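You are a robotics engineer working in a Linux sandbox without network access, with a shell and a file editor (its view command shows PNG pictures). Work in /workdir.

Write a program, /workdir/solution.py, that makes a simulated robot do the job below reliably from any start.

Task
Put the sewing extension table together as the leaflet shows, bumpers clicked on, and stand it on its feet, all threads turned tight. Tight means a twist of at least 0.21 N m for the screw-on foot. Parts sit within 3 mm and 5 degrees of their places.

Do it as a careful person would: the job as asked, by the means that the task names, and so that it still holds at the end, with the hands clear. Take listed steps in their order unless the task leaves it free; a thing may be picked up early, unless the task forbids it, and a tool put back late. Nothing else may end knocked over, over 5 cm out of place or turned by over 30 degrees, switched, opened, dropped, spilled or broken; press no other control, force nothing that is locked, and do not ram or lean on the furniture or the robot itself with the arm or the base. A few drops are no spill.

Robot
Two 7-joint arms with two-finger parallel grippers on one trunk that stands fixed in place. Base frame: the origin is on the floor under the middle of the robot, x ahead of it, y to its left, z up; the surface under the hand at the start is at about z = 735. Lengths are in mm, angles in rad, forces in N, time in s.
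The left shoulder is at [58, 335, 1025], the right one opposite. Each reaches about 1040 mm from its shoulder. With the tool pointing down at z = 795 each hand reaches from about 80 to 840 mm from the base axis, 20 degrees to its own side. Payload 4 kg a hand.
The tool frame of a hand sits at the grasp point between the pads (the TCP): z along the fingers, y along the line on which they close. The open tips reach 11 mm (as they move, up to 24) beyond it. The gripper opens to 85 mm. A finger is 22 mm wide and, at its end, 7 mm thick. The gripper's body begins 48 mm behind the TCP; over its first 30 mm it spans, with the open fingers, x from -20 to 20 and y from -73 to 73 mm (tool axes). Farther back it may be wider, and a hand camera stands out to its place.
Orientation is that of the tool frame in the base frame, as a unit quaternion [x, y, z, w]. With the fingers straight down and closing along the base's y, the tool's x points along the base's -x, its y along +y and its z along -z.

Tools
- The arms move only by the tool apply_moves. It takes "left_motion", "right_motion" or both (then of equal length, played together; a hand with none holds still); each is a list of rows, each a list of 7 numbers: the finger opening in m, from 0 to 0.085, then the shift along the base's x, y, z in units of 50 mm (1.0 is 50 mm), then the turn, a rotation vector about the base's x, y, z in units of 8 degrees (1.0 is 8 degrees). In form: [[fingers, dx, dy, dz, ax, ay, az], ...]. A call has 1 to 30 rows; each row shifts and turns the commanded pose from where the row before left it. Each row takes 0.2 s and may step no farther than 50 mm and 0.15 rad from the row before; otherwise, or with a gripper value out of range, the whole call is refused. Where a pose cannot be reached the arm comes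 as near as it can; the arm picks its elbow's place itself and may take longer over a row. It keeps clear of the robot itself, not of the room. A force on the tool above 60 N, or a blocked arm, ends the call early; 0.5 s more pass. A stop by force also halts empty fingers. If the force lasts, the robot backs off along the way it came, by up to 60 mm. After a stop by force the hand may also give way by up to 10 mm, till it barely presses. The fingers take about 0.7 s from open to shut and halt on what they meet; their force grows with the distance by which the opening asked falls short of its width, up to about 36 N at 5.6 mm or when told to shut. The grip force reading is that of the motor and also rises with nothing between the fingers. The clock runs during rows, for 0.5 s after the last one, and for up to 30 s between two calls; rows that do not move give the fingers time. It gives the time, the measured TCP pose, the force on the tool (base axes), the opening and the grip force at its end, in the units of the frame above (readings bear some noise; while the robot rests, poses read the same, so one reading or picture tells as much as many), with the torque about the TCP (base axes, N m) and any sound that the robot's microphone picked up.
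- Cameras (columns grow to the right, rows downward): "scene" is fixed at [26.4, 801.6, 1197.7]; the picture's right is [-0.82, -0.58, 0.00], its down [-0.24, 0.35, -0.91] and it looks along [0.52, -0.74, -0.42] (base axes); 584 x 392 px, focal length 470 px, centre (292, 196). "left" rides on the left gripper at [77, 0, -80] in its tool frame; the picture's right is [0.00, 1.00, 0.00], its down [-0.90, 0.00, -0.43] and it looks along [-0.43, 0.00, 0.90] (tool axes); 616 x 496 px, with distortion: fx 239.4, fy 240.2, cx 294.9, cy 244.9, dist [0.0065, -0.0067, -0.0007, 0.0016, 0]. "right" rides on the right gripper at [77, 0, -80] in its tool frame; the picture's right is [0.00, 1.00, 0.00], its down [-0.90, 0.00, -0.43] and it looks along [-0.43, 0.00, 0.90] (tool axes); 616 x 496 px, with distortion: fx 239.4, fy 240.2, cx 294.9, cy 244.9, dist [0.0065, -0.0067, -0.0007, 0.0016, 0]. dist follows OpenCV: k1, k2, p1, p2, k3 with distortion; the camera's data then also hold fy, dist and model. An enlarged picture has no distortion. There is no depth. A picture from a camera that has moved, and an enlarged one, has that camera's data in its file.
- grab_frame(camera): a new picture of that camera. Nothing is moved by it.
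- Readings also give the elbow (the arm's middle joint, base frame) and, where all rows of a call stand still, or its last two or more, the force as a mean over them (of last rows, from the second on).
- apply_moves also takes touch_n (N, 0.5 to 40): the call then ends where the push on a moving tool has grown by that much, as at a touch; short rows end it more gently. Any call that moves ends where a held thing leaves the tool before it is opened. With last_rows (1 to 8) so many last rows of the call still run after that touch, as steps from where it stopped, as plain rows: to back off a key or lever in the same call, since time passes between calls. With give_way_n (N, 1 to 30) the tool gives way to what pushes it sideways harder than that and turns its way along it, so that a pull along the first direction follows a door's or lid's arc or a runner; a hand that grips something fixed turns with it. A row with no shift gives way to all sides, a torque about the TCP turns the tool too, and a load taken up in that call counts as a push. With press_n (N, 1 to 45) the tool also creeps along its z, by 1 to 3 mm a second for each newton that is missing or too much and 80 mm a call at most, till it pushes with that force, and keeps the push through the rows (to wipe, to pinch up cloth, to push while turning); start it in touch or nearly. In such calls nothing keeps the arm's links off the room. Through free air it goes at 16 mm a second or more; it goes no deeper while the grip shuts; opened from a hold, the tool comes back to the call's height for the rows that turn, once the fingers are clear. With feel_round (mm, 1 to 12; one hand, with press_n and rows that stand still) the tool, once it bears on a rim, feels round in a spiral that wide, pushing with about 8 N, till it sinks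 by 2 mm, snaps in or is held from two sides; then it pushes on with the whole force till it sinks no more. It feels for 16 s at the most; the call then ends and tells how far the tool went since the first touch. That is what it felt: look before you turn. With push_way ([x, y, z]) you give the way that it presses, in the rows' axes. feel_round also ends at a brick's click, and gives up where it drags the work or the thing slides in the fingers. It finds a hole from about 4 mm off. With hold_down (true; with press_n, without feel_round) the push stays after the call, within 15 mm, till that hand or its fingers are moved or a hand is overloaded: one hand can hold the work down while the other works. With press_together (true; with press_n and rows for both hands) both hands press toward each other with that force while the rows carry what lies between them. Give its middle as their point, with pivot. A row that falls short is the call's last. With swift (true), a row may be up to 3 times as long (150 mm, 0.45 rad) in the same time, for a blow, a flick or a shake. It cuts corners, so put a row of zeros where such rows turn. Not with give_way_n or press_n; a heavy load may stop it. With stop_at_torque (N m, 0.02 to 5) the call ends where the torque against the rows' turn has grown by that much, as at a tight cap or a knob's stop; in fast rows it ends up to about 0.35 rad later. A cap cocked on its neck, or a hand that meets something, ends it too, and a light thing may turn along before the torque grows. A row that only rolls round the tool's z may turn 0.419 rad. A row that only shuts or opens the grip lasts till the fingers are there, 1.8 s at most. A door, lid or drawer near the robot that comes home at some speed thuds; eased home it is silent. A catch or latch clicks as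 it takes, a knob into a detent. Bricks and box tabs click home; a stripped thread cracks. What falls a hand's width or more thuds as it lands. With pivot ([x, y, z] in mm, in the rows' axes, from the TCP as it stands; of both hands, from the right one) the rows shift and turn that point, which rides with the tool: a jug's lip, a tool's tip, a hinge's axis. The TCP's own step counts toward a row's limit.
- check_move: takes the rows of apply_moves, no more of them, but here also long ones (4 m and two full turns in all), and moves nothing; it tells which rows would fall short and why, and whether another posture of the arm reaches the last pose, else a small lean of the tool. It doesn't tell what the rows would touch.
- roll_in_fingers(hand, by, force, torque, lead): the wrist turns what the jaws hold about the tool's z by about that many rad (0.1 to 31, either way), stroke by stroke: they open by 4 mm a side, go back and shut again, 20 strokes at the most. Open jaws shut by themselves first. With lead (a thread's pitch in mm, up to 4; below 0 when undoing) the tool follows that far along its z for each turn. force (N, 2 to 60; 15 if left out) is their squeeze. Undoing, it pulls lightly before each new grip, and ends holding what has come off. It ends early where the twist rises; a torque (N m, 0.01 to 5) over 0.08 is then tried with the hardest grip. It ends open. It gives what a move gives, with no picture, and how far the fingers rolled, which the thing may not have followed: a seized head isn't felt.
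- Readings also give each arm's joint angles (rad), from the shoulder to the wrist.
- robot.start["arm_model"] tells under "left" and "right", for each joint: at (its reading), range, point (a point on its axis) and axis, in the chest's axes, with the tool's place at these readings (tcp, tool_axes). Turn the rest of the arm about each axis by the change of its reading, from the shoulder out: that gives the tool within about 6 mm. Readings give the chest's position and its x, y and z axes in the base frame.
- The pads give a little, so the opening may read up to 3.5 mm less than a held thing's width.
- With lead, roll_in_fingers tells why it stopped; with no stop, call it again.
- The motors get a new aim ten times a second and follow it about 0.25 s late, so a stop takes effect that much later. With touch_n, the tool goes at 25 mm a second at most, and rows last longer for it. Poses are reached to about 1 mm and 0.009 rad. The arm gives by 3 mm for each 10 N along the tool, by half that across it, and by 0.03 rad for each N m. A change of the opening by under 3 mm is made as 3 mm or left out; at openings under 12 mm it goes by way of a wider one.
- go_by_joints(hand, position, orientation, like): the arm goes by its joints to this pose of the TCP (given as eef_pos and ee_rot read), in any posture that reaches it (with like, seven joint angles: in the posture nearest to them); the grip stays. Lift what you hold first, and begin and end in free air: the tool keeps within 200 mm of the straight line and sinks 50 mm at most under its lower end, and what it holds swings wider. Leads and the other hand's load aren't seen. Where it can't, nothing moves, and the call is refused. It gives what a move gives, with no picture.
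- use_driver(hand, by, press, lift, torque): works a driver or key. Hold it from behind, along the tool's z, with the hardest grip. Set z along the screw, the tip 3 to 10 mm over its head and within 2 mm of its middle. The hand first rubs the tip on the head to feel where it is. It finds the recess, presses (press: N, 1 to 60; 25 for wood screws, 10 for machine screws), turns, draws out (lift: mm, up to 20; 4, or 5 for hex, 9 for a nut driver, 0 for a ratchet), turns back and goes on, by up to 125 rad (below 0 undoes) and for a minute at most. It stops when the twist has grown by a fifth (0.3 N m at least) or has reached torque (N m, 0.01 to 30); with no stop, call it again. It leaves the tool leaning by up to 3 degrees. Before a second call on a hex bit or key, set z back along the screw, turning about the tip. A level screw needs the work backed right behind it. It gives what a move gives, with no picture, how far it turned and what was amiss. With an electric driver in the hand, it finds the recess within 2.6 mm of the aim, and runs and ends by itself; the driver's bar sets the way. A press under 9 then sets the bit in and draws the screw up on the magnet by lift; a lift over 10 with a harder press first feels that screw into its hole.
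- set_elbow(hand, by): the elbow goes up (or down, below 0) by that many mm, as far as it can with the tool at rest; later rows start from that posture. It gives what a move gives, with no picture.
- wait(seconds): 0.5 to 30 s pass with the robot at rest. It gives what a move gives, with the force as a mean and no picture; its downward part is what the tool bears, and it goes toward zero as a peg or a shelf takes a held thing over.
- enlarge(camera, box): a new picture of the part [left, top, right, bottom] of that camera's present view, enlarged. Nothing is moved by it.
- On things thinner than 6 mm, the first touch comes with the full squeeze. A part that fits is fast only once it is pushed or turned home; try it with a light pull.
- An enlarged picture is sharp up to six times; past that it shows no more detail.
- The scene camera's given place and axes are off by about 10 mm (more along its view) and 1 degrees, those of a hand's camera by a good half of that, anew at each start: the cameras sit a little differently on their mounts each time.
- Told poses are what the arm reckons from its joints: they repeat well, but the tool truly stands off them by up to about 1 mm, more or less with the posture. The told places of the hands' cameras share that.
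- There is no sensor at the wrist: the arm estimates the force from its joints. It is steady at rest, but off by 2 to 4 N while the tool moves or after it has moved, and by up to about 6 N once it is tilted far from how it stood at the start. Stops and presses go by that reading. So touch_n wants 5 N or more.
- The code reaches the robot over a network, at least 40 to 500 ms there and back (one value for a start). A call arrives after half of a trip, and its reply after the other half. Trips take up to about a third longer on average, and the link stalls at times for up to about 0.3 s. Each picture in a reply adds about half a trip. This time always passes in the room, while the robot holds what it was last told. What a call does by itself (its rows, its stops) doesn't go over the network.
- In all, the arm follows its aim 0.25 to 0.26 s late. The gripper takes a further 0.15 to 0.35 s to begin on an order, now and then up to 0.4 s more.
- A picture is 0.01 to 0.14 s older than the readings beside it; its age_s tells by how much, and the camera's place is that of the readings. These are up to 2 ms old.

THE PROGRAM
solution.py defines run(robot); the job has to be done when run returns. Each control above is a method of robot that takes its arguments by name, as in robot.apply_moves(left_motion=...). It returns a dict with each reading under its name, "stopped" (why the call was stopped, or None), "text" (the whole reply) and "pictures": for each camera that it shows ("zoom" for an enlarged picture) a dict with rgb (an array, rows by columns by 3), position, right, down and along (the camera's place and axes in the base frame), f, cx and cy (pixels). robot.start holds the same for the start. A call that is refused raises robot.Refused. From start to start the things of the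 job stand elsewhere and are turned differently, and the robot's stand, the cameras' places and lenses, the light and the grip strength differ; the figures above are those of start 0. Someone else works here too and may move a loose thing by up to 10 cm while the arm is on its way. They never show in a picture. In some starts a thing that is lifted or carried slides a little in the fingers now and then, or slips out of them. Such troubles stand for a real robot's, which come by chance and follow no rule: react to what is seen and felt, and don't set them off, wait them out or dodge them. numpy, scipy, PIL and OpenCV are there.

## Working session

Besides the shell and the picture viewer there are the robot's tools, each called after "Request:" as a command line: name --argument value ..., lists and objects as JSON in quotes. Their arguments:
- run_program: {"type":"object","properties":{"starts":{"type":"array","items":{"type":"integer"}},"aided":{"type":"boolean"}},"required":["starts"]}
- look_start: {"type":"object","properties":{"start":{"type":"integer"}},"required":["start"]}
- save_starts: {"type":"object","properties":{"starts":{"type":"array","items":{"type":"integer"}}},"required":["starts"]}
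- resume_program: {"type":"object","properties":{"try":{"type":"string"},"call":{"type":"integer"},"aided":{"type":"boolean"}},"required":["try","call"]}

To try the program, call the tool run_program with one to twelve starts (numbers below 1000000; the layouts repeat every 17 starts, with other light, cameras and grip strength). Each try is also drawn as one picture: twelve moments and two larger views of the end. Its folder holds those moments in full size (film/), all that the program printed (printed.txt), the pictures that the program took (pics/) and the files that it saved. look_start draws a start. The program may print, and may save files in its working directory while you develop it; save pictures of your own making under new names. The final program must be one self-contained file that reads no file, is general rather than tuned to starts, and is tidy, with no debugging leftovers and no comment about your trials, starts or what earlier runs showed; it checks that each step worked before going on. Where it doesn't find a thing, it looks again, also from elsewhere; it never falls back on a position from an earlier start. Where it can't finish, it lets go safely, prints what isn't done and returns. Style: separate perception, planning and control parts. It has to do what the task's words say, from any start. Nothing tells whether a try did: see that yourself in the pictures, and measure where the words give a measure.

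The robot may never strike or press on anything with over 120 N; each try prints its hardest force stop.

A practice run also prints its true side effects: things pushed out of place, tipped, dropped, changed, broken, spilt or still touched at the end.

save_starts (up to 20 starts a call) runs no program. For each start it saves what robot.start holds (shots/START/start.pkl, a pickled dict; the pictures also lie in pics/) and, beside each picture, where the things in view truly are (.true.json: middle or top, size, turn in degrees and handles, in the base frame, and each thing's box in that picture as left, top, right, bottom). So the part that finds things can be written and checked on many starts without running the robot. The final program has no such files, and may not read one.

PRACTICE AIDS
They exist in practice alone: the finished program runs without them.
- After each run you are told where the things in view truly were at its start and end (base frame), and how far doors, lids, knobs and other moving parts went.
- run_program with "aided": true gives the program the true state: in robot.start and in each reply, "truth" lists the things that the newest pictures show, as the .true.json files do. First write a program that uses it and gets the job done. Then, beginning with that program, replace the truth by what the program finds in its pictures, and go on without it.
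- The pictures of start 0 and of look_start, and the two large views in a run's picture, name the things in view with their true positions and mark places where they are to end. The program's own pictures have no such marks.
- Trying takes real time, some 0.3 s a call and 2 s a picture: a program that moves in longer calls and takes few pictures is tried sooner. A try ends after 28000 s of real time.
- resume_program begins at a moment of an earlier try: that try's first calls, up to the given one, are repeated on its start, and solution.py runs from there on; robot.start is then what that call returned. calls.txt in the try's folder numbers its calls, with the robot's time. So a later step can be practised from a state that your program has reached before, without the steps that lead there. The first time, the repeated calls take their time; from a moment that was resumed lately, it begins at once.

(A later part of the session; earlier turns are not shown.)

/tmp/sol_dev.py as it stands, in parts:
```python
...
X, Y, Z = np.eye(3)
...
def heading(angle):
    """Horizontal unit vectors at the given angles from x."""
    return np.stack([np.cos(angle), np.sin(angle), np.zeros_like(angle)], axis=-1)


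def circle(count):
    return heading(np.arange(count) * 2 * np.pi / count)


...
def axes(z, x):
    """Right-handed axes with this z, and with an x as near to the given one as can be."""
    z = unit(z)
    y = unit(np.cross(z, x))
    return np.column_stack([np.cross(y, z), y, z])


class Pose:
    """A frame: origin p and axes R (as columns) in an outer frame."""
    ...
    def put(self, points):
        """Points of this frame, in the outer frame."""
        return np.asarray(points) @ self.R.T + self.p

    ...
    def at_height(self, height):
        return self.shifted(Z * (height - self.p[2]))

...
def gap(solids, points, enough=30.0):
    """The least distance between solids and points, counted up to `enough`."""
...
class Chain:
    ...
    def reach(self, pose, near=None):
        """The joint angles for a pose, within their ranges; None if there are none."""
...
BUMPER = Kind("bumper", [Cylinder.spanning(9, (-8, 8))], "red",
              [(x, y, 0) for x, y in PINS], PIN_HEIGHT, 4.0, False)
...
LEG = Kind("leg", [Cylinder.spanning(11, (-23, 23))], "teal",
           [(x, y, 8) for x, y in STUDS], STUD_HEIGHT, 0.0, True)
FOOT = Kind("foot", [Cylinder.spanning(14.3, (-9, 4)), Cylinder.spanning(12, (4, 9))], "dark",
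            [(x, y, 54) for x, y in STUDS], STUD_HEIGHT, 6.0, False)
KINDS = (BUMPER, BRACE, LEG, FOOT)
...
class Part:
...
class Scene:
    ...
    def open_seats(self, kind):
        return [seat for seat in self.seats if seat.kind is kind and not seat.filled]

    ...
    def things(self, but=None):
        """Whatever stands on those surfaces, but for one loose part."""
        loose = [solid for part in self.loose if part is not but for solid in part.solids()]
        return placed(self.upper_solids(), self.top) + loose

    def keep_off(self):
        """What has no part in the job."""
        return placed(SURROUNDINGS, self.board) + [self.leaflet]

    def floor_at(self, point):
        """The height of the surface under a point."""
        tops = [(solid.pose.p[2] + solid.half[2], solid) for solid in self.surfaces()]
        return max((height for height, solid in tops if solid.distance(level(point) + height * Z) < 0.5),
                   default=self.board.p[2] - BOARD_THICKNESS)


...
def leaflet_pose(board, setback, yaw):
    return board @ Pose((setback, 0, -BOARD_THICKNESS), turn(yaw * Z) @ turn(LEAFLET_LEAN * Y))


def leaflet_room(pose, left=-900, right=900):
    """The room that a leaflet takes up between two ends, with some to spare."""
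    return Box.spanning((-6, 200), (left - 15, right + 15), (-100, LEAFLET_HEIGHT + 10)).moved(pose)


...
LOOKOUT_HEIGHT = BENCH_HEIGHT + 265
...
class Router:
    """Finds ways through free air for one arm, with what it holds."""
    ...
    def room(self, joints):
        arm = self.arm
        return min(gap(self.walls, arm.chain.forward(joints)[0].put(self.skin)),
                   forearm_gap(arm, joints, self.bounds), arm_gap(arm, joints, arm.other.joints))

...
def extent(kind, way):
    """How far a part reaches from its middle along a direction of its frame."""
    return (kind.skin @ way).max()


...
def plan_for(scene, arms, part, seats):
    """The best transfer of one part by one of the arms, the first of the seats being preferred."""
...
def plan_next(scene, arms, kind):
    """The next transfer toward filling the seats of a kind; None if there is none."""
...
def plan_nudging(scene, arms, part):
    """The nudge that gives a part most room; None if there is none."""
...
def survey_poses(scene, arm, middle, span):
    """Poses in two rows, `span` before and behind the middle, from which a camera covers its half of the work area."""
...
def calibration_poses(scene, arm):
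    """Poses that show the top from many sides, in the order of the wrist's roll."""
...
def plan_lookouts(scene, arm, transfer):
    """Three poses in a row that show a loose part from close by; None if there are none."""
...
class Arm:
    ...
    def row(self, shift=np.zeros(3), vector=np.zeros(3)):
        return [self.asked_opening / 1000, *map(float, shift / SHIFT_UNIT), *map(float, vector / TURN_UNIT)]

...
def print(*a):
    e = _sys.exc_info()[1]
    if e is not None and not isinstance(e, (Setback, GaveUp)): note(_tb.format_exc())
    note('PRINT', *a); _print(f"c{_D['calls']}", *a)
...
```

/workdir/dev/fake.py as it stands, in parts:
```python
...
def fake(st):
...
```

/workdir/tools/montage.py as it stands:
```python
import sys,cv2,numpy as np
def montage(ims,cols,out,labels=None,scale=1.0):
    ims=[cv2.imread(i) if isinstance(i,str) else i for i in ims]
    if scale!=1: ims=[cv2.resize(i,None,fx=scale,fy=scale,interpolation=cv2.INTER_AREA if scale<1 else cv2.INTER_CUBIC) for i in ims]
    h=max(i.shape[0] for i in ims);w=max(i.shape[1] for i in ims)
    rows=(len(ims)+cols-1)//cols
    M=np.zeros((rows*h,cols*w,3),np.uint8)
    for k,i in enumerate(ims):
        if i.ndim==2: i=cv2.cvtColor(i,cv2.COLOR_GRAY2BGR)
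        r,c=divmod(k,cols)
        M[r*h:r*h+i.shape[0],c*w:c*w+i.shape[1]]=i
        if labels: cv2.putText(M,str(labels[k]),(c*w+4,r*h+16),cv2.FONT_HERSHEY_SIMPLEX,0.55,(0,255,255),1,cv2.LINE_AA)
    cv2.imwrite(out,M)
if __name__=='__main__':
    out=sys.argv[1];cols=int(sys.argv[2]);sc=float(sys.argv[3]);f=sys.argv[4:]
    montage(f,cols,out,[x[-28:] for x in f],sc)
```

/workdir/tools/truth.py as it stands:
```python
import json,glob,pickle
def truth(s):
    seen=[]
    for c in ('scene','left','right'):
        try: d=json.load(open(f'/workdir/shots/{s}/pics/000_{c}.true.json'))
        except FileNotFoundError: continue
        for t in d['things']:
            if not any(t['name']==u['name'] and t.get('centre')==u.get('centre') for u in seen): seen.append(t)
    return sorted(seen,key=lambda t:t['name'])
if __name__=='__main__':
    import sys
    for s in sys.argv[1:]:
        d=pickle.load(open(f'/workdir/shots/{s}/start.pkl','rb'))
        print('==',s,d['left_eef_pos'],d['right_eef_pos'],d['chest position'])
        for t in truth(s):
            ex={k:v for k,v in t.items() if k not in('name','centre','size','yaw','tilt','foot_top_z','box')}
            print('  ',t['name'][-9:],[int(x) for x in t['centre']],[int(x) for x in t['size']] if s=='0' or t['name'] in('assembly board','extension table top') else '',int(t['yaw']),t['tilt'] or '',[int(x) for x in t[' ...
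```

```bash
cd /workdir; cat dev/build.py; cat dev/data.py | head -30; cat > /tmp/cmp.py <<'EOF'
import sys; sys.path.insert(0,'/workdir/dev')
from fake import *
import data
G=plan_next.__globals__
real=G['forearm_gap']
for st in range(17):
    scene,arms=fake(st); row=[]
    for leaf in (scene.leaflet, leaflet_room(leaflet_pose(scene.board,205,0))):
        scene.leaflet=leaf
        for f in (lambda *a:1e9, real):
            G['forearm_gap']=f
            mid=scene.board.at_height(LOOKOUT_HEIGHT).p
            r=[]
            for a in arms:
                r+= [len(survey_poses(scene,a,mid)),len(survey_poses(scene,a,mid,170)),len(calibration_poses(scene,a)),int(min(Router(scene,a).room(a.joints),99))]
            row.append(r)
    print(st,row[0],'' if row[0]==row[1] else row[1],'|',row[2],'' if row[2]==row[3] else row[3],flush=True)
EOF
timeout 550 python3 /tmp/cmp.py
```

```text
"""build.py [devmodule...]  -> solution.py (with the named dev modules appended)"""
import sys,glob,os
def source(extra=()):
    files=sorted(glob.glob('/workdir/dev/src/*.py'))+[f'/workdir/dev/{e}.py' for e in extra]
    return '\n\n\n'.join(open(f).read().strip('\n') for f in files)+'\n'
def load(extra=()):
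    import types
    src=source(extra); open('/tmp/sol_dev.py','w').write(src)
    m=types.ModuleType('solution'); m.__file__='/tmp/sol_dev.py'; sys.modules['solution']=m
    exec(compile(src,'/tmp/sol_dev.py','exec'),m.__dict__); return m
if __name__=='__main__':
    src=source(sys.argv[1:]); compile(src,'solution.py','exec'); open('/workdir/solution.py','w').write(src); print(len(src.split('\n')),'lines')
import sys,pickle,time,glob; sys.path.insert(0,'/workdir/dev'); sys.path.insert(0,'/workdir/tools')
import build; S=build.load(); globals().update({k:v for k,v in vars(S).items() if not k.startswith('__')})
from montage import montage
np.set_printoptions(precision=2,suppress=True,linewidth=200)
def mkview(o,cam):
    v=View.__new__(View); v.rgb=cv2.imdecode(o['rgb'],1); v.lens=Lens.__new__(Lens); vars(v.lens).update(o['lens']); v.camera=cam
    v.told=Pose(*o['told']); v.opening=o['opening']; v.other_hand=(Pose(*o['other'][:2]),o['other'][2]); v.channels={}; return v
def load(st):
    f=sorted(glob.glob(f'/workdir/runs/*_start{st}/data.pkl'))[-1]; d=pickle.load(open(f,'rb')); cams={}
    for s in ('left','right'):
        c=cams[s]=Camera.__new__(Camera); c.mount=Pose(*d['mount'][s]); c.error=Pose(); c.white=np.ones(3,'f4')
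    d['cams']=cams
    d['survey']=[mkview(v,cams[s]) for s,v in d['survey']]
    d['calib']=[[mkview(v,cams[s]) for v in vs] for s,vs in d['calib']]
    d['close']=[(k,p,[mkview(v,cams[s]) for v in vs]) for s,k,p,vs in d['close']]
    return d
def bgr(v): return np.ascontiguousarray(v.rgb[...,::-1])
def tr(d,name): return [t for t in d['truth'] if t['name'].endswith(name)]
def yaw(p): return np.degrees(np.arctan2(p.x[1],p.x[0]))
def sh(f): return f'{f.pose.p} z {f.pose.z} m {f.match:.2f} c {f.contrast:.1f} n {f.count} d {f.doubt:.2f}'
def prep(st):
    d=load(st); b=find_board(d['survey']); top=find_top(d['survey'],749.5); tops=[]
    for s,c in d['cams'].items(): tops.append(calibrate(c,top.pose,[g[0] for g in d['calib'] if g[0].camera is c]+[v for v in d['survey'] if v.camera is c]).pose)
    for v in d['survey']+[v for g in d['calib'] for v in g]: v.channels={}
    d['tops']=tops
    scene=Scene(); scene.top=fit_shape(TOP_SHAPE,top.pose,d['survey'],(8,4,2),ON_A_FLOOR).pose
    f=fit_shape(BOARD_SHAPE,b.pose,d['survey'],(14,8,4,3),ON_A_FLOOR); scene.board=f.pose; d['bfit']=f
    return d,scene
def draw(v,shape,pose,im=None,col=(0,255,255)):
    im=bgr(v) if im is None else imTraceback (most recent call last):
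  File "/tmp/cmp.py", line 15, in <module>
    r+= [len(survey_poses(scene,a,mid)),len(survey_poses(scene,a,mid,170)),len(calibration_poses(scene,a)),int(min(Router(scene,a).room(a.joints),99))]
             ~~~~~~~~~~~~^^^^^^^^^^^^^
TypeError: survey_poses() missing 1 required positional argument: 'span'
```

```bash
cd /workdir; sed -i 's/survey_poses(scene,a,mid))/survey_poses(scene,a,mid,75))/' /tmp/cmp.py; timeout 550 python3 /tmp/cmp.py
```

```text
0 [6, 5, 8, 30, 6, 5, 8, 30]  | [6, 5, 8, 30, 6, 5, 8, 30] 
1 [6, 5, 8, 30, 6, 5, 8, 30]  | [6, 5, 8, 30, 6, 5, 8, 30] 
2 [6, 6, 8, 30, 6, 6, 8, 30]  | [6, 6, 8, 30, 6, 6, 8, 30] 
3 [6, 6, 8, 30, 6, 5, 8, 30]  | [6, 6, 8, 30, 6, 5, 8, 30] 
4 [6, 6, 8, 30, 6, 5, 8, 30]  | [6, 6, 8, 30, 6, 5, 8, 30] 
5 [6, 6, 8, 30, 6, 5, 8, 30]  | [6, 6, 8, 30, 6, 5, 8, 30] 
6 [6, 6, 8, 30, 6, 6, 8, 30]  | [6, 6, 8, 30, 6, 6, 8, 30] 
7 [6, 6, 8, 30, 6, 6, 8, 30]  | [6, 6, 8, 30, 6, 6, 8, 30] 
8 [6, 6, 8, 30, 6, 6, 8, 30]  | [6, 6, 8, 30, 6, 6, 8, 30] 
9 [6, 6, 8, 30, 6, 5, 8, 30]  | [6, 6, 8, 30, 6, 5, 8, 30] 
10 [6, 6, 8, 30, 5, 5, 8, 30]  | [6, 6, 8, 30, 5, 5, 8, 30] 
11 [6, 6, 8, 30, 6, 5, 8, 30]  | [6, 6, 8, 30, 6, 5, 8, 30] 
12 [6, 6, 8, 30, 6, 6, 8, 30]  | [6, 6, 8, 30, 6, 6, 8, 30] 
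13 [6, 6, 8, 30, 5, 4, 8, 30]  | [6, 6, 8, 30, 5, 4, 8, 30] 
14 [6, 6, 8, 30, 6, 5, 8, 30]  | [6, 6, 8, 30, 6, 5, 8, 30] 
15 [6, 4, 8, 30, 6, 5, 8, 30]  | [6, 4, 8, 30, 6, 5, 8, 30] 
16 [6, 6, 8, 30, 6, 6, 8, 30]  | [6, 6, 8, 30, 6, 6, 8, 30] 
```

```bash
cd /workdir; (timeout 560 python3 /tmp/plan2.py "range(0,17)" 0 > /tmp/pa.txt 2>&1 &) ; timeout 560 python3 /tmp/plan2.py "range(100,125)" 0 > /tmp/pb.txt 2>&1; cat /tmp/pa.txt /tmp/pb.txt | cut -c1-260
```

```text
0 0 LR|[l15>0]LR|LLRR|LL[r27>0]RR| 5s worst 0.9
1 1 [r90>0]LR|LR|LLRR|LLRR| 5s worst 0.9
2 2 RR|RR|[l0>0]LLRR|RLRR| 10s worst 6.3
3 3 R[l0>0]L|L[r4>0]R|LLLR|LLLR| 13s worst 6.5
4 4 RL|LR|LLLR|[l180>90][l90>0]LLLR| 14s worst 7.3
5 5 LR|LR|LLRR|L[r34>0]L[r28>0]RR| 6s worst 1.1
6 6 RL|LR|[l0>0]LRRL|LRRR| 10s worst 6.2
7 7 [l0>0]LR|LR|LLRR|[l33>0]LL[l0>0]R[r24>0]R| 18s worst 7.0
8 8 LL|LR|LLLR|LLR[r0>0]R| 10s worst 6.4
9 9 RR|LR|L[l90>90]LL[l90>0]R|LLR[r0>0]L| 16s worst 7.4
10 10 LR|LL|LL[l90>90][l90>0]LR|LLLR| 9s worst 2.8
11 11 LR|LR|LLRR|LLLR| 4s worst 0.5
12 12 RR|LR|LLR[r90>0]R|LLR[r37>0]R| 6s worst 1.3
13 13 [l90>90][l90>0]LR|LL|LLRR|LLRR| 8s worst 1.8
14 14 LR|LR|LLLR|LRLL| 4s worst 0.6
15 15 LR|LR|LLRR|L[r32>0]LRR| 5s worst 1.1
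16 16 LR|LR|LLLR|LR[r33>0]RR| 5s worst 1.0
100 15 L[l90>90][r90>0]R|LR|L[r90>0]RRR|L[r32>0]LR[l90>90][l90>0]R| 16s worst 2.9
101 16 L[r90>90][l90>0]L|LR|LLL[r90>0]R|LR[r33>0]R[r90>90][r90>0]R| 16s worst 3.0
102 0 [r180>90][l90>0]LR|LR|LLRR|LL[r180>90][r27>0][r90>0]RR| 23s worst 8.0
103 1 [l180>90][l90>0]LR|LR|LRRR|LL[r90>0]RR| 12s worst 4.9
104 2 R[l90>0]R|RL|[l0>0]LL[l90>0]RR|RLR[r180>90][l90>0]R| 24s worst 8.1
105 3 R[r90>0]L|LR|LL[l90>0]LR|LL[r180>90][r90>0]LR| 18s worst 7.4
106 4 R[l90>0]L|LR|LL[l90>0]RR|L[l90>0]LLR| 8s worst 1.6
107 5 L[r90>0]L|LR|LRRR|L[r34>0]L[r28>0]R[r90>0]R| 9s worst 1.6
108 6 R[r90>0]L|LR|[l0>0]LLRR|LR[r90>0]LR| 13s worst 6.3
109 7 [l0>0]L[r180>90][r90>0]L|LR|L[l90>0]RLR|L[r180>90][r90>0]R[l0>0]R[r24>0]R| 36s worst 7.4
110 8 L[l180>90][l90>0]L|LL|LLLL|L[l90>90][r90>0]LR[r0>0]R| 23s worst 6.1
111 9 [r180>90][r90>0]LR|LL|[l90>90][l90>0][l90>0]LLLR|LL[l90>0]LR| 18s worst 5.0
112 10 [r180>90][l90>0]LR|LL|LL[l90>0]LR|LL[r90>0]LR| 14s worst 5.2
113 11 R<NUDGE left [ 43. -25.   0.] [-0.3 -0.5 -0.8] 1s>[l90>0]L|LR|L[r90>0]LRR|LLL[r180>90][r90>0]R| 18s worst 6.4
114 12 R[l90>90][r90>0]L|LL|[l90>0]LLR[r90>0]R|L[l90>0]LR[r37>0]R| 13s worst 2.2
115 13 [l90>90][l90>0]L[l90>0]L|L[r0>0]L|L[l90>0]LRR|LL[l90>90][r90>0]RR| 15s worst 2.9
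116 14 [r90>0]LR|LR|LLRL|LRL[l90>0]L| 6s worst 1.4
117 15 L[r90>0]R|LR|L[r90>0]LRR|L[r90>0]LRR| 7s worst 1.4
118 16 L[r90>90][r90>0]L|LR|LRLR|LR[l90>90][l90>0]RR| 13s worst 3.1
119 0 L[l90>0]L|[l15>0]LL|LLR[r90>0]R|L[r90>0]L[r27>0]RR| 10s worst 1.5
120 1 [r90>0]L[r90>0]L|LR|L[r90>0]LRR|L[l90>0]LRR| 8s worst 1.4
121 2 R[r90>0]R|RL|[l0>0]LLRR|R[r90>90][r90>0]LRR| 16s worst 5.9
122 3 R[l90>0]L|LR|LLLR|L[l90>0]LLR| 6s worst 1.4
123 4 R[l180>90][l90>0]L|LL|LL[r90>0]LR|L[l180>90][l90>0]LLR| 23s worst 7.6
124 5 L[l90>0]L|LR|LLLR|L[r34>0]L[r28>0]R[l90>0]L| 9s worst 1.4
```

```bash
cd /workdir; cat > /tmp/wall.py <<'EOF'
import sys; sys.path.insert(0,'/workdir/dev')
from fake import *
G=plan_next.__globals__; real=G['forearm_gap']
for seed in eval(sys.argv[1]):
    rng=np.random.default_rng(seed); st=seed%17
    scene,arms=fake(st); kind=(FOOT,BUMPER,LEG)[seed%3]
    for s in scene.seats:
        if KINDS.index(s.kind)<KINDS.index(kind): s.filled=True
    scene.loose=[p for p in scene.loose if KINDS.index(p.kind)>KINDS.index(kind)]
    while True:
        l=(rng.uniform(-200,220),rng.uniform(-540,-330),0); p=scene.board.put(l)
        fl=[scene.floor_at(p+s) for s in 25*circle(8)]
        if np.ptp(fl)>.5: continue
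        pose=Pose(p,axes(heading(rng.uniform(0,7)),Z)) if (kind is LEG or rng.random()<.5) else Pose(p,axes(-Z,X))
        pose=pose.at_height(fl[0]+extent(kind,-Z@pose.R))
        if gap(scene.things()+scene.keep_off(),pose.put(kind.skin))>10: break
    part=Part(kind,pose); scene.loose.append(part); out=[]
    for f in (lambda *a:1e9,real):
        G['forearm_gap']=f
        T=plan_for(scene,arms,part,scene.open_seats(kind))
        if T is None:
            G['forearm_gap']=real
            out.append('nudge' if plan_nudging(scene,arms,part) else 'NONE')
        else:
            out.append('%s tl%d gap %.0f look %s'%(T.arm.side,T.grip.turns_left,real(T.arm,T.arm.chain.reach(T.grip.tool),scene.keep_off()),plan_lookouts(scene,T.arm,T) is not None))
    print(seed,kind.name,np.round(l),p.round(),pose.z.round(1),out,flush=True)
EOF
(timeout 500 python3 /tmp/wall.py "range(0,20)" > /tmp/pa.txt 2>&1 &) ; timeout 500 python3 /tmp/wall.py "range(20,42)" > /tmp/pb.txt 2>&1; sleep 20; cat /tmp/pa.txt /tmp/pb.txt | cut -c1-260
```

```text
0 foot [  68. -483.    0.] [ 598. -433.  744.] [1.  0.1 0. ] ['right tl1 gap 75 look True', 'right tl1 gap 75 look True']
1 bumper [  15. -340.    0.] [ 542. -286.  744.] [0.9 0.3 0. ] ['right tl0 gap 142 look True', 'right tl0 gap 142 look True']
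2 leg [ -90. -477.    0.] [ 340. -527.  744.] [ 0.8 -0.6  0. ] ['right tl1 gap 81 look True', 'right tl1 gap 81 look True']
3 foot [-164. -490.    0.] [ 281. -401.  744.] [-0. -0. -1.] ['right tl1 gap 63 look True', 'right tl1 gap 63 look True']
4 bumper [ 196. -433.    0.] [ 679. -342.  744.] [-0. -0. -1.] ['right tl1 gap 148 look True', 'right tl1 gap 148 look True']
5 leg [ -80. -529.    0.] [ 400. -429.  744.] [-0.9  0.4  0. ] ['right tl1 gap 29 look True', 'right tl1 gap 29 look True']
6 foot [  26. -468.    0.] [ 419. -503.  744.] [-0.9  0.5  0. ] ['right tl1 gap 90 look True', 'right tl1 gap 90 look True']
7 bumper [  63. -352.    0.] [ 458. -265.  744.] [-0. -0. -1.] ['right tl1 gap 13 look True', 'right tl1 gap 13 look True']
8 leg [ -63. -333.    0.] [ 316. -234.  744.] [-0.6  0.8  0. ] ['right tl0 gap 66 look True', 'right tl0 gap 66 look True']
9 foot [ 166. -480.    0.] [ 573. -334.  744.] [-0. -0. -1.] ['right tl1 gap 94 look True', 'right tl1 gap 94 look True']
10 bumper [ 202. -496.    0.] [ 682. -346.  744.] [-0. -0. -1.] ['right tl1 gap 127 look True', 'right tl1 gap 127 look True']
11 leg [-146. -435.    0.] [ 332. -399.  744.] [-0.5 -0.9  0. ] ['right tl0 gap 148 look True', 'right tl0 gap 148 look True']
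12 foot [ -95. -341.    0.] [ 333. -288.  744.] [0.3 1.  0. ] ['right tl0 gap 148 look True', 'right tl0 gap 148 look True']
13 bumper [ 141. -485.    0.] [ 671. -335.  744.] [0.9 0.3 0. ] ['right tl1 gap 69 look True', 'right tl1 gap 69 look True']
14 leg [ 149. -464.    0.] [ 629. -364.  744.] [ 0.2 -1.   0. ] ['right tl0 gap 148 look True', 'right tl0 gap 148 look True']
15 foot [  91. -369.    0.] [ 626. -408.  744.] [1.  0.3 0. ] ['right tl1 gap 148 look True', 'right tl1 gap 148 look True']
16 bumper [  38. -450.    0.] [ 477. -393.  744.] [-0.8  0.6  0. ] ['right tl1 gap 108 look True', 'right tl1 gap 108 look True']
17 leg [ 155. -506.    0.] [ 685. -456.  744.] [-0.7 -0.7  0. ] ['right tl1 gap 52 look True', 'right tl1 gap 52 look True']
18 foot [ -82. -523.    0.] [ 442. -466.  744.] [-0. -0. -1.] ['right tl1 gap 148 look True', 'right tl1 gap 148 look True']
19 bumper [ -23. -346.    0.] [ 407. -396.  744.] [0.9 0.4 0. ] ['right tl1 gap 148 look True', 'right tl1 gap 148 look True']
20 leg [ -82. -443.    0.] [ 361. -353.  744.] [0.7 0.8 0. ] ['right tl0 gap 148 look True', 'right tl0 gap 148 look True']
21 foot [  98. -521.    0.] [ 579. -429.  744.] [-0. -0. -1.] ['right tl1 gap 148 look True', 'right tl1 gap 148 look True']
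22 bumper [ -46. -498.    0.] [ 434. -398.  744.] [-0.1 -1.   0. ] ['right tl1 gap 60 look True', 'right tl1 gap 60 look True']
23 leg [-146. -516.    0.] [ 248. -555.  744.] [-0.1 -1.   0. ] ['right tl1 gap 42 look True', 'right tl1 gap 42 look True']
24 foot [ -61. -455.    0.] [ 336. -371.  744.] [-0. -0. -1.] ['right tl1 gap 99 look True', 'right tl1 gap 99 look True']
25 bumper [-132. -540.    0.] [ 247. -441.  744.] [-0.8  0.5  0. ] ['right tl1 gap 107 look False', 'right tl1 gap 107 look False']
26 leg [   6. -491.    0.] [ 415. -350.  744.] [0.9 0.5 0. ] ['right tl0 gap 121 look True', 'right tl0 gap 121 look True']
27 foot [  93. -474.    0.] [ 573. -324.  744.] [-0.6  0.8  0. ] ['right tl0 gap 148 look True', 'right tl0 gap 148 look True']
28 bumper [ 122. -533.    0.] [ 601. -492.  744.] [-0.7  0.7  0. ] ['right tl1 gap 66 look True', 'right tl1 gap 66 look True']
29 leg [-179. -434.    0.] [ 247. -379.  744.] [-0.9 -0.5  0. ] ['right tl0 gap 148 look True', 'right tl0 gap 148 look True']
30 foot [-101. -450.    0.] [ 429. -300.  744.] [-0.5 -0.8  0. ] ['right tl1 gap 92 look True', 'right tl1 gap 92 look True']
31 bumper [ 179. -526.    0.] [ 659. -426.  744.] [-0. -0. -1.] ['right tl1 gap 146 look True', 'right tl1 gap 146 look True']
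32 leg [ -42. -472.    0.] [ 491. -509.  744.] [ 0.1 -1.   0. ] ['right tl0 gap 148 look True', 'right tl0 gap 148 look True']
33 foot [ 181. -487.    0.] [ 620. -430.  744.] [-0. -0. -1.] ['right tl1 gap 146 look True', 'right tl1 gap 146 look True']
34 bumper [-198. -357.    0.] [ 332. -307.  744.] [-0.2 -1.   0. ] ['right tl0 gap 28 look True', 'right tl0 gap 28 look True']
35 leg [ -58. -444.    0.] [ 467. -388.  744.] [1.  0.3 0. ] ['right tl0 gap 148 look True', 'right tl0 gap 148 look True']
36 foot [-124. -456.    0.] [ 306. -506.  744.] [-0. -0. -1.] ['right tl1 gap 101 look True', 'right tl1 gap 101 look True']
37 bumper [ -66. -445.    0.] [ 378. -355.  744.] [-0. -0. -1.] ['right tl1 gap 148 look True', 'right tl1 gap 148 look True']
38 leg [   4. -488.    0.] [ 486. -394.  744.] [ 0.3 -0.9  0. ] ['right tl0 gap 148 look True', 'right tl0 gap 148 look True']
39 foot [  11. -427.    0.] [ 491. -327.  744.] [-0.5  0.8  0. ] ['right tl0 gap 148 look True', 'right tl0 gap 148 look True']
40 bumper [ 196. -527.    0.] [ 590. -560.  744.] [-0. -0. -1.] ['right tl1 gap 79 look True', 'right tl1 gap 79 look True']
41 leg [ 201. -379.    0.] [ 596. -290.  744.] [0.6 0.8 0. ] ['right tl0 gap -12 look True', 'right tl0 gap 26 look True']
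```

```bash
cd /workdir; cat dev/hooks.py; cat dev/resume.json; ls runs/033_start402/ck | sort -n | tr '\n' ' '; sed -n 578,592p runs/033_start402/calls.txt | cut -c1-200
```

```text
# ---- development hooks (never in the final file)
import pickle, time as _time, os as _os, sys as _sys, json as _json, traceback as _tb
np.set_printoptions(precision=2, suppress=True, linewidth=220)
_D = dict(link=None, calls=0, views=[], ck=0, t0=_time.time())
def _fmt(x):
    if isinstance(x, Fit): return f'<{x.pose.p} tilt {turn_of(axes(x.pose.z*np.sign(x.pose.z[2]),X))[:2]/DEG} m{x.match:.2f} c{x.contrast:.1f} n{x.count} d{x.doubt:.2f}>'
    if isinstance(x, Pose): return f'P{x.p} z{x.z} yaw {np.arctan2(x.x[1],x.x[0])/DEG:.2f}'
    if isinstance(x, (float, np.floating)): return f'{x:.2f}'
    return str(x)
def note(*a):
    t = _D['link'].readings.get('t', 0) if _D['link'] else 0
    with open('log.txt', 'a') as f: f.write(f"{_time.time()-_D['t0']:5.0f} {t:6.1f} c{_D['calls']} v{len(_D['views'])} " + ' '.join(map(_fmt, a)) + '\n')
_print = print
def print(*a):
    e = _sys.exc_info()[1]
    if e is not None and not isinstance(e, (Setback, GaveUp)): note(_tb.format_exc())
    note('PRINT', *a); _print(f"c{_D['calls']}", *a)
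_call = Link.call
def _hcall(self, name, **k):
    _D['link'] = self
    _D['calls'] += 1
    r = _call(self, name, **k)
    if r.get('stopped'): note('  stopped', name, r['stopped'][:110])
    tx = r.get('text', '')
    for line in tx.split('\n'):
        if 'heard' in line or 'short' in line: note('  text', line[:200])
    return r
Link.call = _hcall
_look = Arm.look
def _hlook(self, *a):
    v = _look(self, *a); c = self.camera
    _os.makedirs('views', exist_ok=True)
    pickle.dump(dict(rgb=cv2.imencode('.jpg', v.rgb, [cv2.IMWRITE_JPEG_QUALITY, 97, cv2.IMWRITE_JPEG_SAMPLING_FACTOR, cv2.IMWRITE_JPEG_SAMPLING_FACTOR_444])[1], lens=vars(v.lens), told=(v.told.p, v.told.R), opening=v.opening, side=self.side,
                     other=(v.other_hand[0].p, v.other_hand[0].R, v.other_hand[1]), cam=((c.mount.p, c.mount.R), (c.error.p, c.error.R), c.white), by=_sys._getframe(1).f_code.co_name,
                     load=self.load and (self.load.part.kind.name, self.load.grip.part.p, self.load.grip.part.R)), open(f"views/{len(_D['views'])}.pkl", 'wb'))
    _D['views'].append(0)
    return v
Arm.look = _hlook
class _P(pickle.Pickler):
    def persistent_id(s, o):
        if isinstance(o, Kind): return 'K' + o.name
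        if isinstance(o, Link): return 'L'
        if isinstance(o, type) and globals().get(o.__name__) is o: return 'C' + o.__name__
class _U(pickle.Unpickler):
    def persistent_load(s, i):
        if i == 'L': return _D['link']
        return globals()[i[1:]] if i[0] == 'C' else {k.name: k for k in KINDS}[i[1:]]
def checkpoint(scene, arms):
    _os.makedirs('ck', exist_ok=True)
    _P(open(f"ck/{_D['calls']}.pkl", 'wb')).dump((scene, arms, {k: v for k, v in _D["link"].readings.items() if k != "pictures"}))
    note('CHECKPOINT', ''.join('x' if s.home else 'o' if s.filled else '.' for s in scene.seats))
def _wrap(name, show):
    f = globals()[name]
    def g(*a, **k):
        r = f(*a, **k); note(name, *show(r, *a)); return r
    globals()[name] = g
def _tr(t): return ['None'] if t is None else [t.arm.side, t.part.kind.name, t.part.pose, 'direct' if t.direct else 'shift', t.seat.pose.p, 'tool', t.grip.tool, f'slack {t.grip.slack}']
_wrap('plan_next', lambda r, *a: _tr(r))
_wrap('examine', lambda r, s, p, v: [r, 'moved', None if r is None else r.p - p.pose.p])
_wrap('closed_end', lambda r, *a: [r])
_wrap('calibrate', lambda r, c, *a: [r, c.error.p, turn_of(c.error.R) / DEG])
_wrap('list_loose_parts', lambda r, s, v: [f'{p.kind.name}{p.pose.p.round()}' for p in s.loose])
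_wrap('find_leaflet', lambda r, *a: [r and r.pose, r and r.half])
MOST_SETBACKS = 12
def tru(arm):
    if not _D.get('aided'): return ''
    r=_call(arm.link,'grab_frame',camera=arm.side); out=[]; _D['calls'] += 1
    for t in r.get('truth') or []:
        c=t['centre']
        if 'foot' in t['name'] and length(level(np.array(c,float)-arm.pose.p))<30: out.append(f"foot {c} {t['yaw']}")
        if 'table top' in t['name']: out.append(f"top {c[:2]} {t['yaw']}")
    return ' '.join(out)
_run = run
def run(robot):
    _D['aided'] = 'truth' in robot.start
    try:
        if 'arm_model' in robot.start and not robot.start.get('t'): return _run(robot)
        cfg = _json.load(open('/workdir/dev/resume.json'))
        _D['link'] = Link(robot); _D['calls'] = cfg['call']; _D['aided'] = cfg.get('aided')
        scene, arms, _ = _U(open(f"/workdir/runs/{cfg['try']}/ck/{cfg.get('ck', cfg['call'])}.pkl", 'rb')).load()
        if cfg.get('do'): globals().update(scene=scene, arms=arms, robot=robot); exec(open(cfg['do']).read(), globals()); return
        try: finish(scene, arms)
        except (GaveUp, Setback) as e: print('Not done:', e)
    except Exception:
        note(_tb.format_exc()); raise
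    finally: note('END')
{"try":"031_start316","call":297,"ck":298,"do":"/workdir/dev/do_brace.py"}
65.pkl 78.pkl 94.pkl 140.pkl 153.pkl 169.pkl 183.pkl 195.pkl 210.pkl 229.pkl 243.pkl 262.pkl 274.pkl 293.pkl 306.pkl 310.pkl 342.pkl 354.pkl 369.pkl 381.pkl 396.pkl 410.pkl 429.pkl 442.pkl 457.pkl 470.pkl 504.pkl 518.pkl 540.pkl 554.pkl 586.pkl 628.pkl 670.pkl 713.pkl 754.pkl 797.pkl 842.pkl 884.pkl 578 1217.4 s go_by_joints
579 1218.0 s grab_frame
580 1221.3 s go_by_joints
581 1221.8 s grab_frame
582 1224.6 s go_by_joints
583 1225.1 s grab_frame
584 1227.8 s go_by_joints
585 1228.3 s grab_frame
586 1232.6 s go_by_joints
587 1238.2 s apply_moves
588 1240.8 s go_by_joints
589 1241.3 s enlarge
590 1243.4 s apply_moves
591 1243.9 s enlarge
592 1245.6 s apply_moves
```

```bash
cd /workdir; echo '{"try":"033_start402","call":586}' > dev/resume.json; python3 dev/build.py hooks
```

```text
2907 lines
```

Request:
resume_program --try "033_start402" --call 586

```text
start 402: the program ran to its end; ended at 2896 s after 553 calls; force stops 0; side effects: none; picture: runs/034_start402/film.png
truly, at the start (base frame, mm): extension table top middle [470.0, 39.0, 778.0], turned -89.0 degrees; table brace middle [367.0, 399.0, 748.0], turned 96.0 degrees; table brace middle [473.0, -166.0, 748.0], turned 2.0 degrees; table leg middle [425.0, 473.0, 758.0], turned 161.0 degrees; table leg middle [580.0, -349.0, 767.0], turned -156.0 degrees; table leg middle [609.0, 50.0, 767.0], turned -78.0 degrees; table leg middle [593.0, -309.0, 767.0], turned 91.0 degrees; red bumper middle [543.0, 322.0, 752.0], turned 9.0 degrees; red bumper middle [577.0, -218.0, 752.0], turned -128.0 degrees; screw-on foot middle [609.0, 394.0, 753.0], turned 41.0 degrees; screw-on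 foot middle [345.0, -325.0, 753.0], turned -164.0 degrees; screw-on foot middle [537.0, 269.0, 753.0], turned 64.0 degrees; screw-on foot middle [309.0, -60.0, 753.0], turned -87.0 degrees; assembly board middle [470.0, 39.0, 739.0], turned -89.0 degrees
truly, at the end (base frame, mm): extension table top middle [484.0, 278.0, 788.0], turned -179.0 degrees; table brace middle [482.0, 363.0, 812.0], turned 1.0 degrees; table leg middle [607.0, 366.0, 785.0], turned -40.0 degrees; table leg middle [361.0, 191.0, 785.0], turned -97.0 degrees; table leg middle [611.0, 196.0, 785.0], turned 67.0 degrees; table leg middle [357.0, 362.0, 785.0], turned -32.0 degrees; screw-on foot middle [361.0, 191.0, 753.0], turned -26.0 degrees; screw-on foot middle [357.0, 361.0, 753.0], turned -116.0 degrees; screw-on foot middle [607.0, 366.0, 753.0], turned -97.0 degrees; screw-on foot middle [611.0, 196.0, 753.0], turned -62.0 degrees
c611 Trying again: the foot is not where it was.
c1068 Trying again: the top was not found.
```

```bash
cd /workdir; ls runs | tail -3; tail -60 runs/034_start402/log.txt | cut -c1-260
```

```text
033_start408
033_start409
034_start402
 2803 2266.4 c906 v69   stopped roll_in_fingers the twist at the wrist rose to the torque asked for
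 2803 2266.4 c906 v69 twist 33.63 0.73 the twist at the wrist rose to the torque asked for 
 2805 2266.4 c907 v70 top <[471.68  37.91 748.62] tilt [0. 0.] m0.99 c12.1 n264 d0.19> [-0.62  0.21 -0.38] -0.06
 2855 2281.1 c909 v70   stopped roll_in_fingers the twist at the wrist rose to the torque asked for
 2855 2281.1 c909 v70 twist 34.13 0.00 the twist at the wrist rose to the torque asked for 
 2857 2281.1 c910 v71 top <[471.7   37.93 748.58] tilt [-0.  0.] m1.00 c11.7 n272 d0.20> [ 0.01  0.01 -0.04] -0.02
 2904 2295.7 c912 v71   stopped roll_in_fingers the twist at the wrist rose to the torque asked for
 2904 2295.7 c912 v71 twist 34.63 0.02 the twist at the wrist rose to the torque asked for 
 2911 2301.8 c917 v72 top <[471.74  38.06 748.48] tilt [-0.  0.] m1.00 c13.2 n277 d0.23> [ 0.05  0.14 -0.1 ] -0.10
 2912 2301.8 c918 v73 seat foot <[384.96 -85.71 811.69] tilt [-0.01 -0.01] m0.96 c8.1 n44 d0.82> [0.01 0.02 0.21]
 2912 2301.8 c918 v73 CHECKPOINT xxooooooxxxo
 2927 2326.4 c922 v74 top <[471.18  40.16 749.68] tilt [0. 0.] m1.00 c14.4 n301 d0.31> [-0.56  2.1   1.21] 0.07
 2930 2330.2 c924 v75 top <[471.55  40.02 749.95] tilt [ 0. -0.] m0.92 c12.6 n219 d0.25> [ 0.37 -0.14  0.27] -0.04
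 2935 2337.7 c928 v76 top <[471.29  38.22 749.07] tilt [-0.  0.] m1.00 c12.9 n283 d0.37> [-0.26 -1.8  -0.87] 0.05
 2938 2341.5 c930 v77 top <[471.42  38.43 748.56] tilt [-0.  0.] m1.00 c12.8 n218 d0.34> [ 0.13  0.22 -0.51] 0.02
 2973 2358.8 c936 v77 stroke 10.93 False [0.2 0.4 0.4]
 3008 2382.0 c943 v77 stroke 16.24 False [-0.3 -0.7 -0.3]
 3046 2404.9 c950 v77 stroke 21.55 False [-0.5  0.2 -1.1]
 3086 2429.3 c957 v77 stroke 26.86 False [ 0.   0.7 -0.3]
 3122 2451.2 c964 v77 stroke 31.50 False [-0.2  0.4 -0.8]
 3127 2458.4 c966 v77 CHECKPOINT xxooooooxxxo
 3133 2460.0 c968 v78 top <[471.87  38.62 748.73] tilt [-0.  0.] m1.00 c14.0 n202 d0.34> [0.46 0.19 0.17] -0.02
 3175 2469.7 c970 v78 twist 32.89 1.40 None 
 3177 2469.7 c971 v79 top <[471.66  38.63 748.86] tilt [-0.  0.] m1.00 c11.6 n201 d0.39> [-0.22  0.01  0.13] -0.02
 3246 2489.6 c973 v79   stopped roll_in_fingers the twist at the wrist rose to the torque asked for
 3246 2489.6 c973 v79 twist 33.94 1.05 the twist at the wrist rose to the torque asked for 
 3248 2489.6 c974 v80 top <[471.75  38.54 748.82] tilt [0. 0.] m1.00 c12.6 n200 d0.39> [ 0.1  -0.09 -0.04] 0.00
 3304 2506.4 c976 v80   stopped roll_in_fingers the twist at the wrist rose to the torque asked for
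 3304 2506.4 c976 v80 twist 34.44 0.00 the twist at the wrist rose to the torque asked for 
 3306 2506.4 c977 v81 top <[471.88  39.01 748.62] tilt [0. 0.] m1.00 c13.4 n202 d0.32> [ 0.13  0.47 -0.2 ] -0.04
 3352 2520.3 c979 v81   stopped roll_in_fingers the twist at the wrist rose to the torque asked for
 3352 2520.3 c979 v81 twist 34.94 0.00 the twist at the wrist rose to the torque asked for 
 3359 2526.6 c984 v82 top <[471.66  38.91 748.77] tilt [-0.  0.] m1.00 c13.8 n250 d0.29> [-0.23 -0.1   0.16] -0.09
 3360 2526.6 c985 v83 seat foot <[554.75 -87.43 811.95] tilt [-0.01 -0.01] m0.96 c5.7 n44 d0.80> [0.03 0.06 0.17]
 3360 2526.6 c985 v83 CHECKPOINT xxooooooxxxx
 3375 2526.6 c985 v83 places [10.28  9.36 12.87 18.3   9.92  9.47 10.23 13.25  9.97  9.17  9.58 11.91]
 3376 2526.6 c985 v83 haul left P[ 0.  85.  25.9] z[-0. -0. -1.] yaw 180.00 P[471.66  38.91 748.77] z[0. 0. 1.] yaw -90.90 P[488.49 -10.51 748.77] z[0. 0. 1.] yaw -179.32
 3390 2557.3 c991 v83 at hold [ 0.63  0.64 -0.53] [0.  1.7 1.3]
 3423 2568.2 c994 v83 hauled [ 0.5  -0.2  -0.73] [0.34 0.35 0.01] 21.90 [ 1.2  2.4 -1. ] [-0.25  0.01  0.25] [ 0.63  1.   -0.32  1.19  0.32  1.01 -0.99]
 3462 2634.4 c1027 v95 top <[488.85 -11.22 749.46] tilt [-0.  0.] m0.79 c7.4 n1901 d0.18> [ 0.36 -0.71  0.69] 0.35
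 3462 2634.4 c1027 v95 list_loose_parts
 3462 2634.4 c1027 v95 CHECKPOINT xxooooooxxxx
 3463 2634.4 c1027 v95 haul left P[125.    88.39  74.08] z[-0.   -0.24 -0.97] yaw -90.00 P[488.85 -11.22 749.46] z[0. 0. 1.] yaw -178.97 P[486.47 121.66 852.61] z[-0.02  0.99 -0.16] yaw -178.97
 3502 2660.8 c1033 v95 at hold [ 0.11  0.45 -0.34] [-0.2  2.  -0.3]
 3540 2674.9 c1036 v95 hauled [-1.45  0.21 -2.19] [-0.43 -0.32  1.02] 28.40 [ 1.5 -2.6  3.8] [ 0.28 -0.32 -0.19] [-0.96  1.06 -0.52  2.17 -0.86  1.12 -0.27]
 3585 2742.8 c1068 v107 top <[488.21 128.01 853.75] tilt [ 0. -0.] m0.56 c2.8 n745 d0.26> [1.74 6.36 1.14] 0.87
 3586 2742.8 c1068 v107 top <[488.18 128.02 853.86] tilt [ 0. -0.] m0.57 c2.9 n757 d0.26> [1.71 6.36 1.25] 0.87
 3587 2742.8 c1068 v107 top <[395.74 555.96 750.02] tilt [0. 0.] m0.18 c0.5 n301 d0.55> [ 0.1  -0.58  0.55] 0.08
 3588 2742.8 c1068 v107 top <[703.1  728.23 816.01] tilt [-0.47 -0.25] m0.22 c0.2 n105 d1.61> [-1.03  5.5   0.05] -0.42
 3588 2742.8 c1068 v107 PRINT Trying again: the top was not found.
 3625 2806.6 c1099 v119 top <[488.04 126.69 853.87] tilt [0. 0.] m0.71 c3.7 n947 d0.27> [1.58 5.03 1.26] 0.41
 3625 2806.6 c1099 v119 list_loose_parts
 3625 2806.6 c1099 v119 CHECKPOINT xxooooooxxxx
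 3625 2806.6 c1099 v119 haul left P[-125.     97.58   30.86] z[ 0.   -0.9   0.44] yaw -90.00 P[488.04 126.69 853.87] z[-0.02  0.99 -0.16] yaw -178.57 P[484.22 279.6  817.22] z[ 0. -0. -1.] yaw -178.57
 3633 2822.6 c1105 v119 at hold [ 0.31  0.37 -0.37] [-0.8  1.9 -0.1]
 3675 2835.1 c1108 v119 hauled [ 0.2  -0.15  0.55] [-0.17  0.17 -0.4 ] 21.90 [ 0.6 -4.4  0.1] [ 0.4  -0.03 -0.15] [-0.75  1.37 -0.51  1.02 -0.46  1.42  2.24]
 3714 2896.0 c1139 v131 top <[483.76 279.09 816.13] tilt [ 0.16 -0.06] m0.77 c10.2 n772 d0.15> [-0.46 -0.51 -1.09] -0.28
 3714 2896.0 c1139 v131 list_loose_parts
 3714 2896.0 c1139 v131 CHECKPOINT xxooooooxxxx
 3714 2896.0 c1139 v131 END
```

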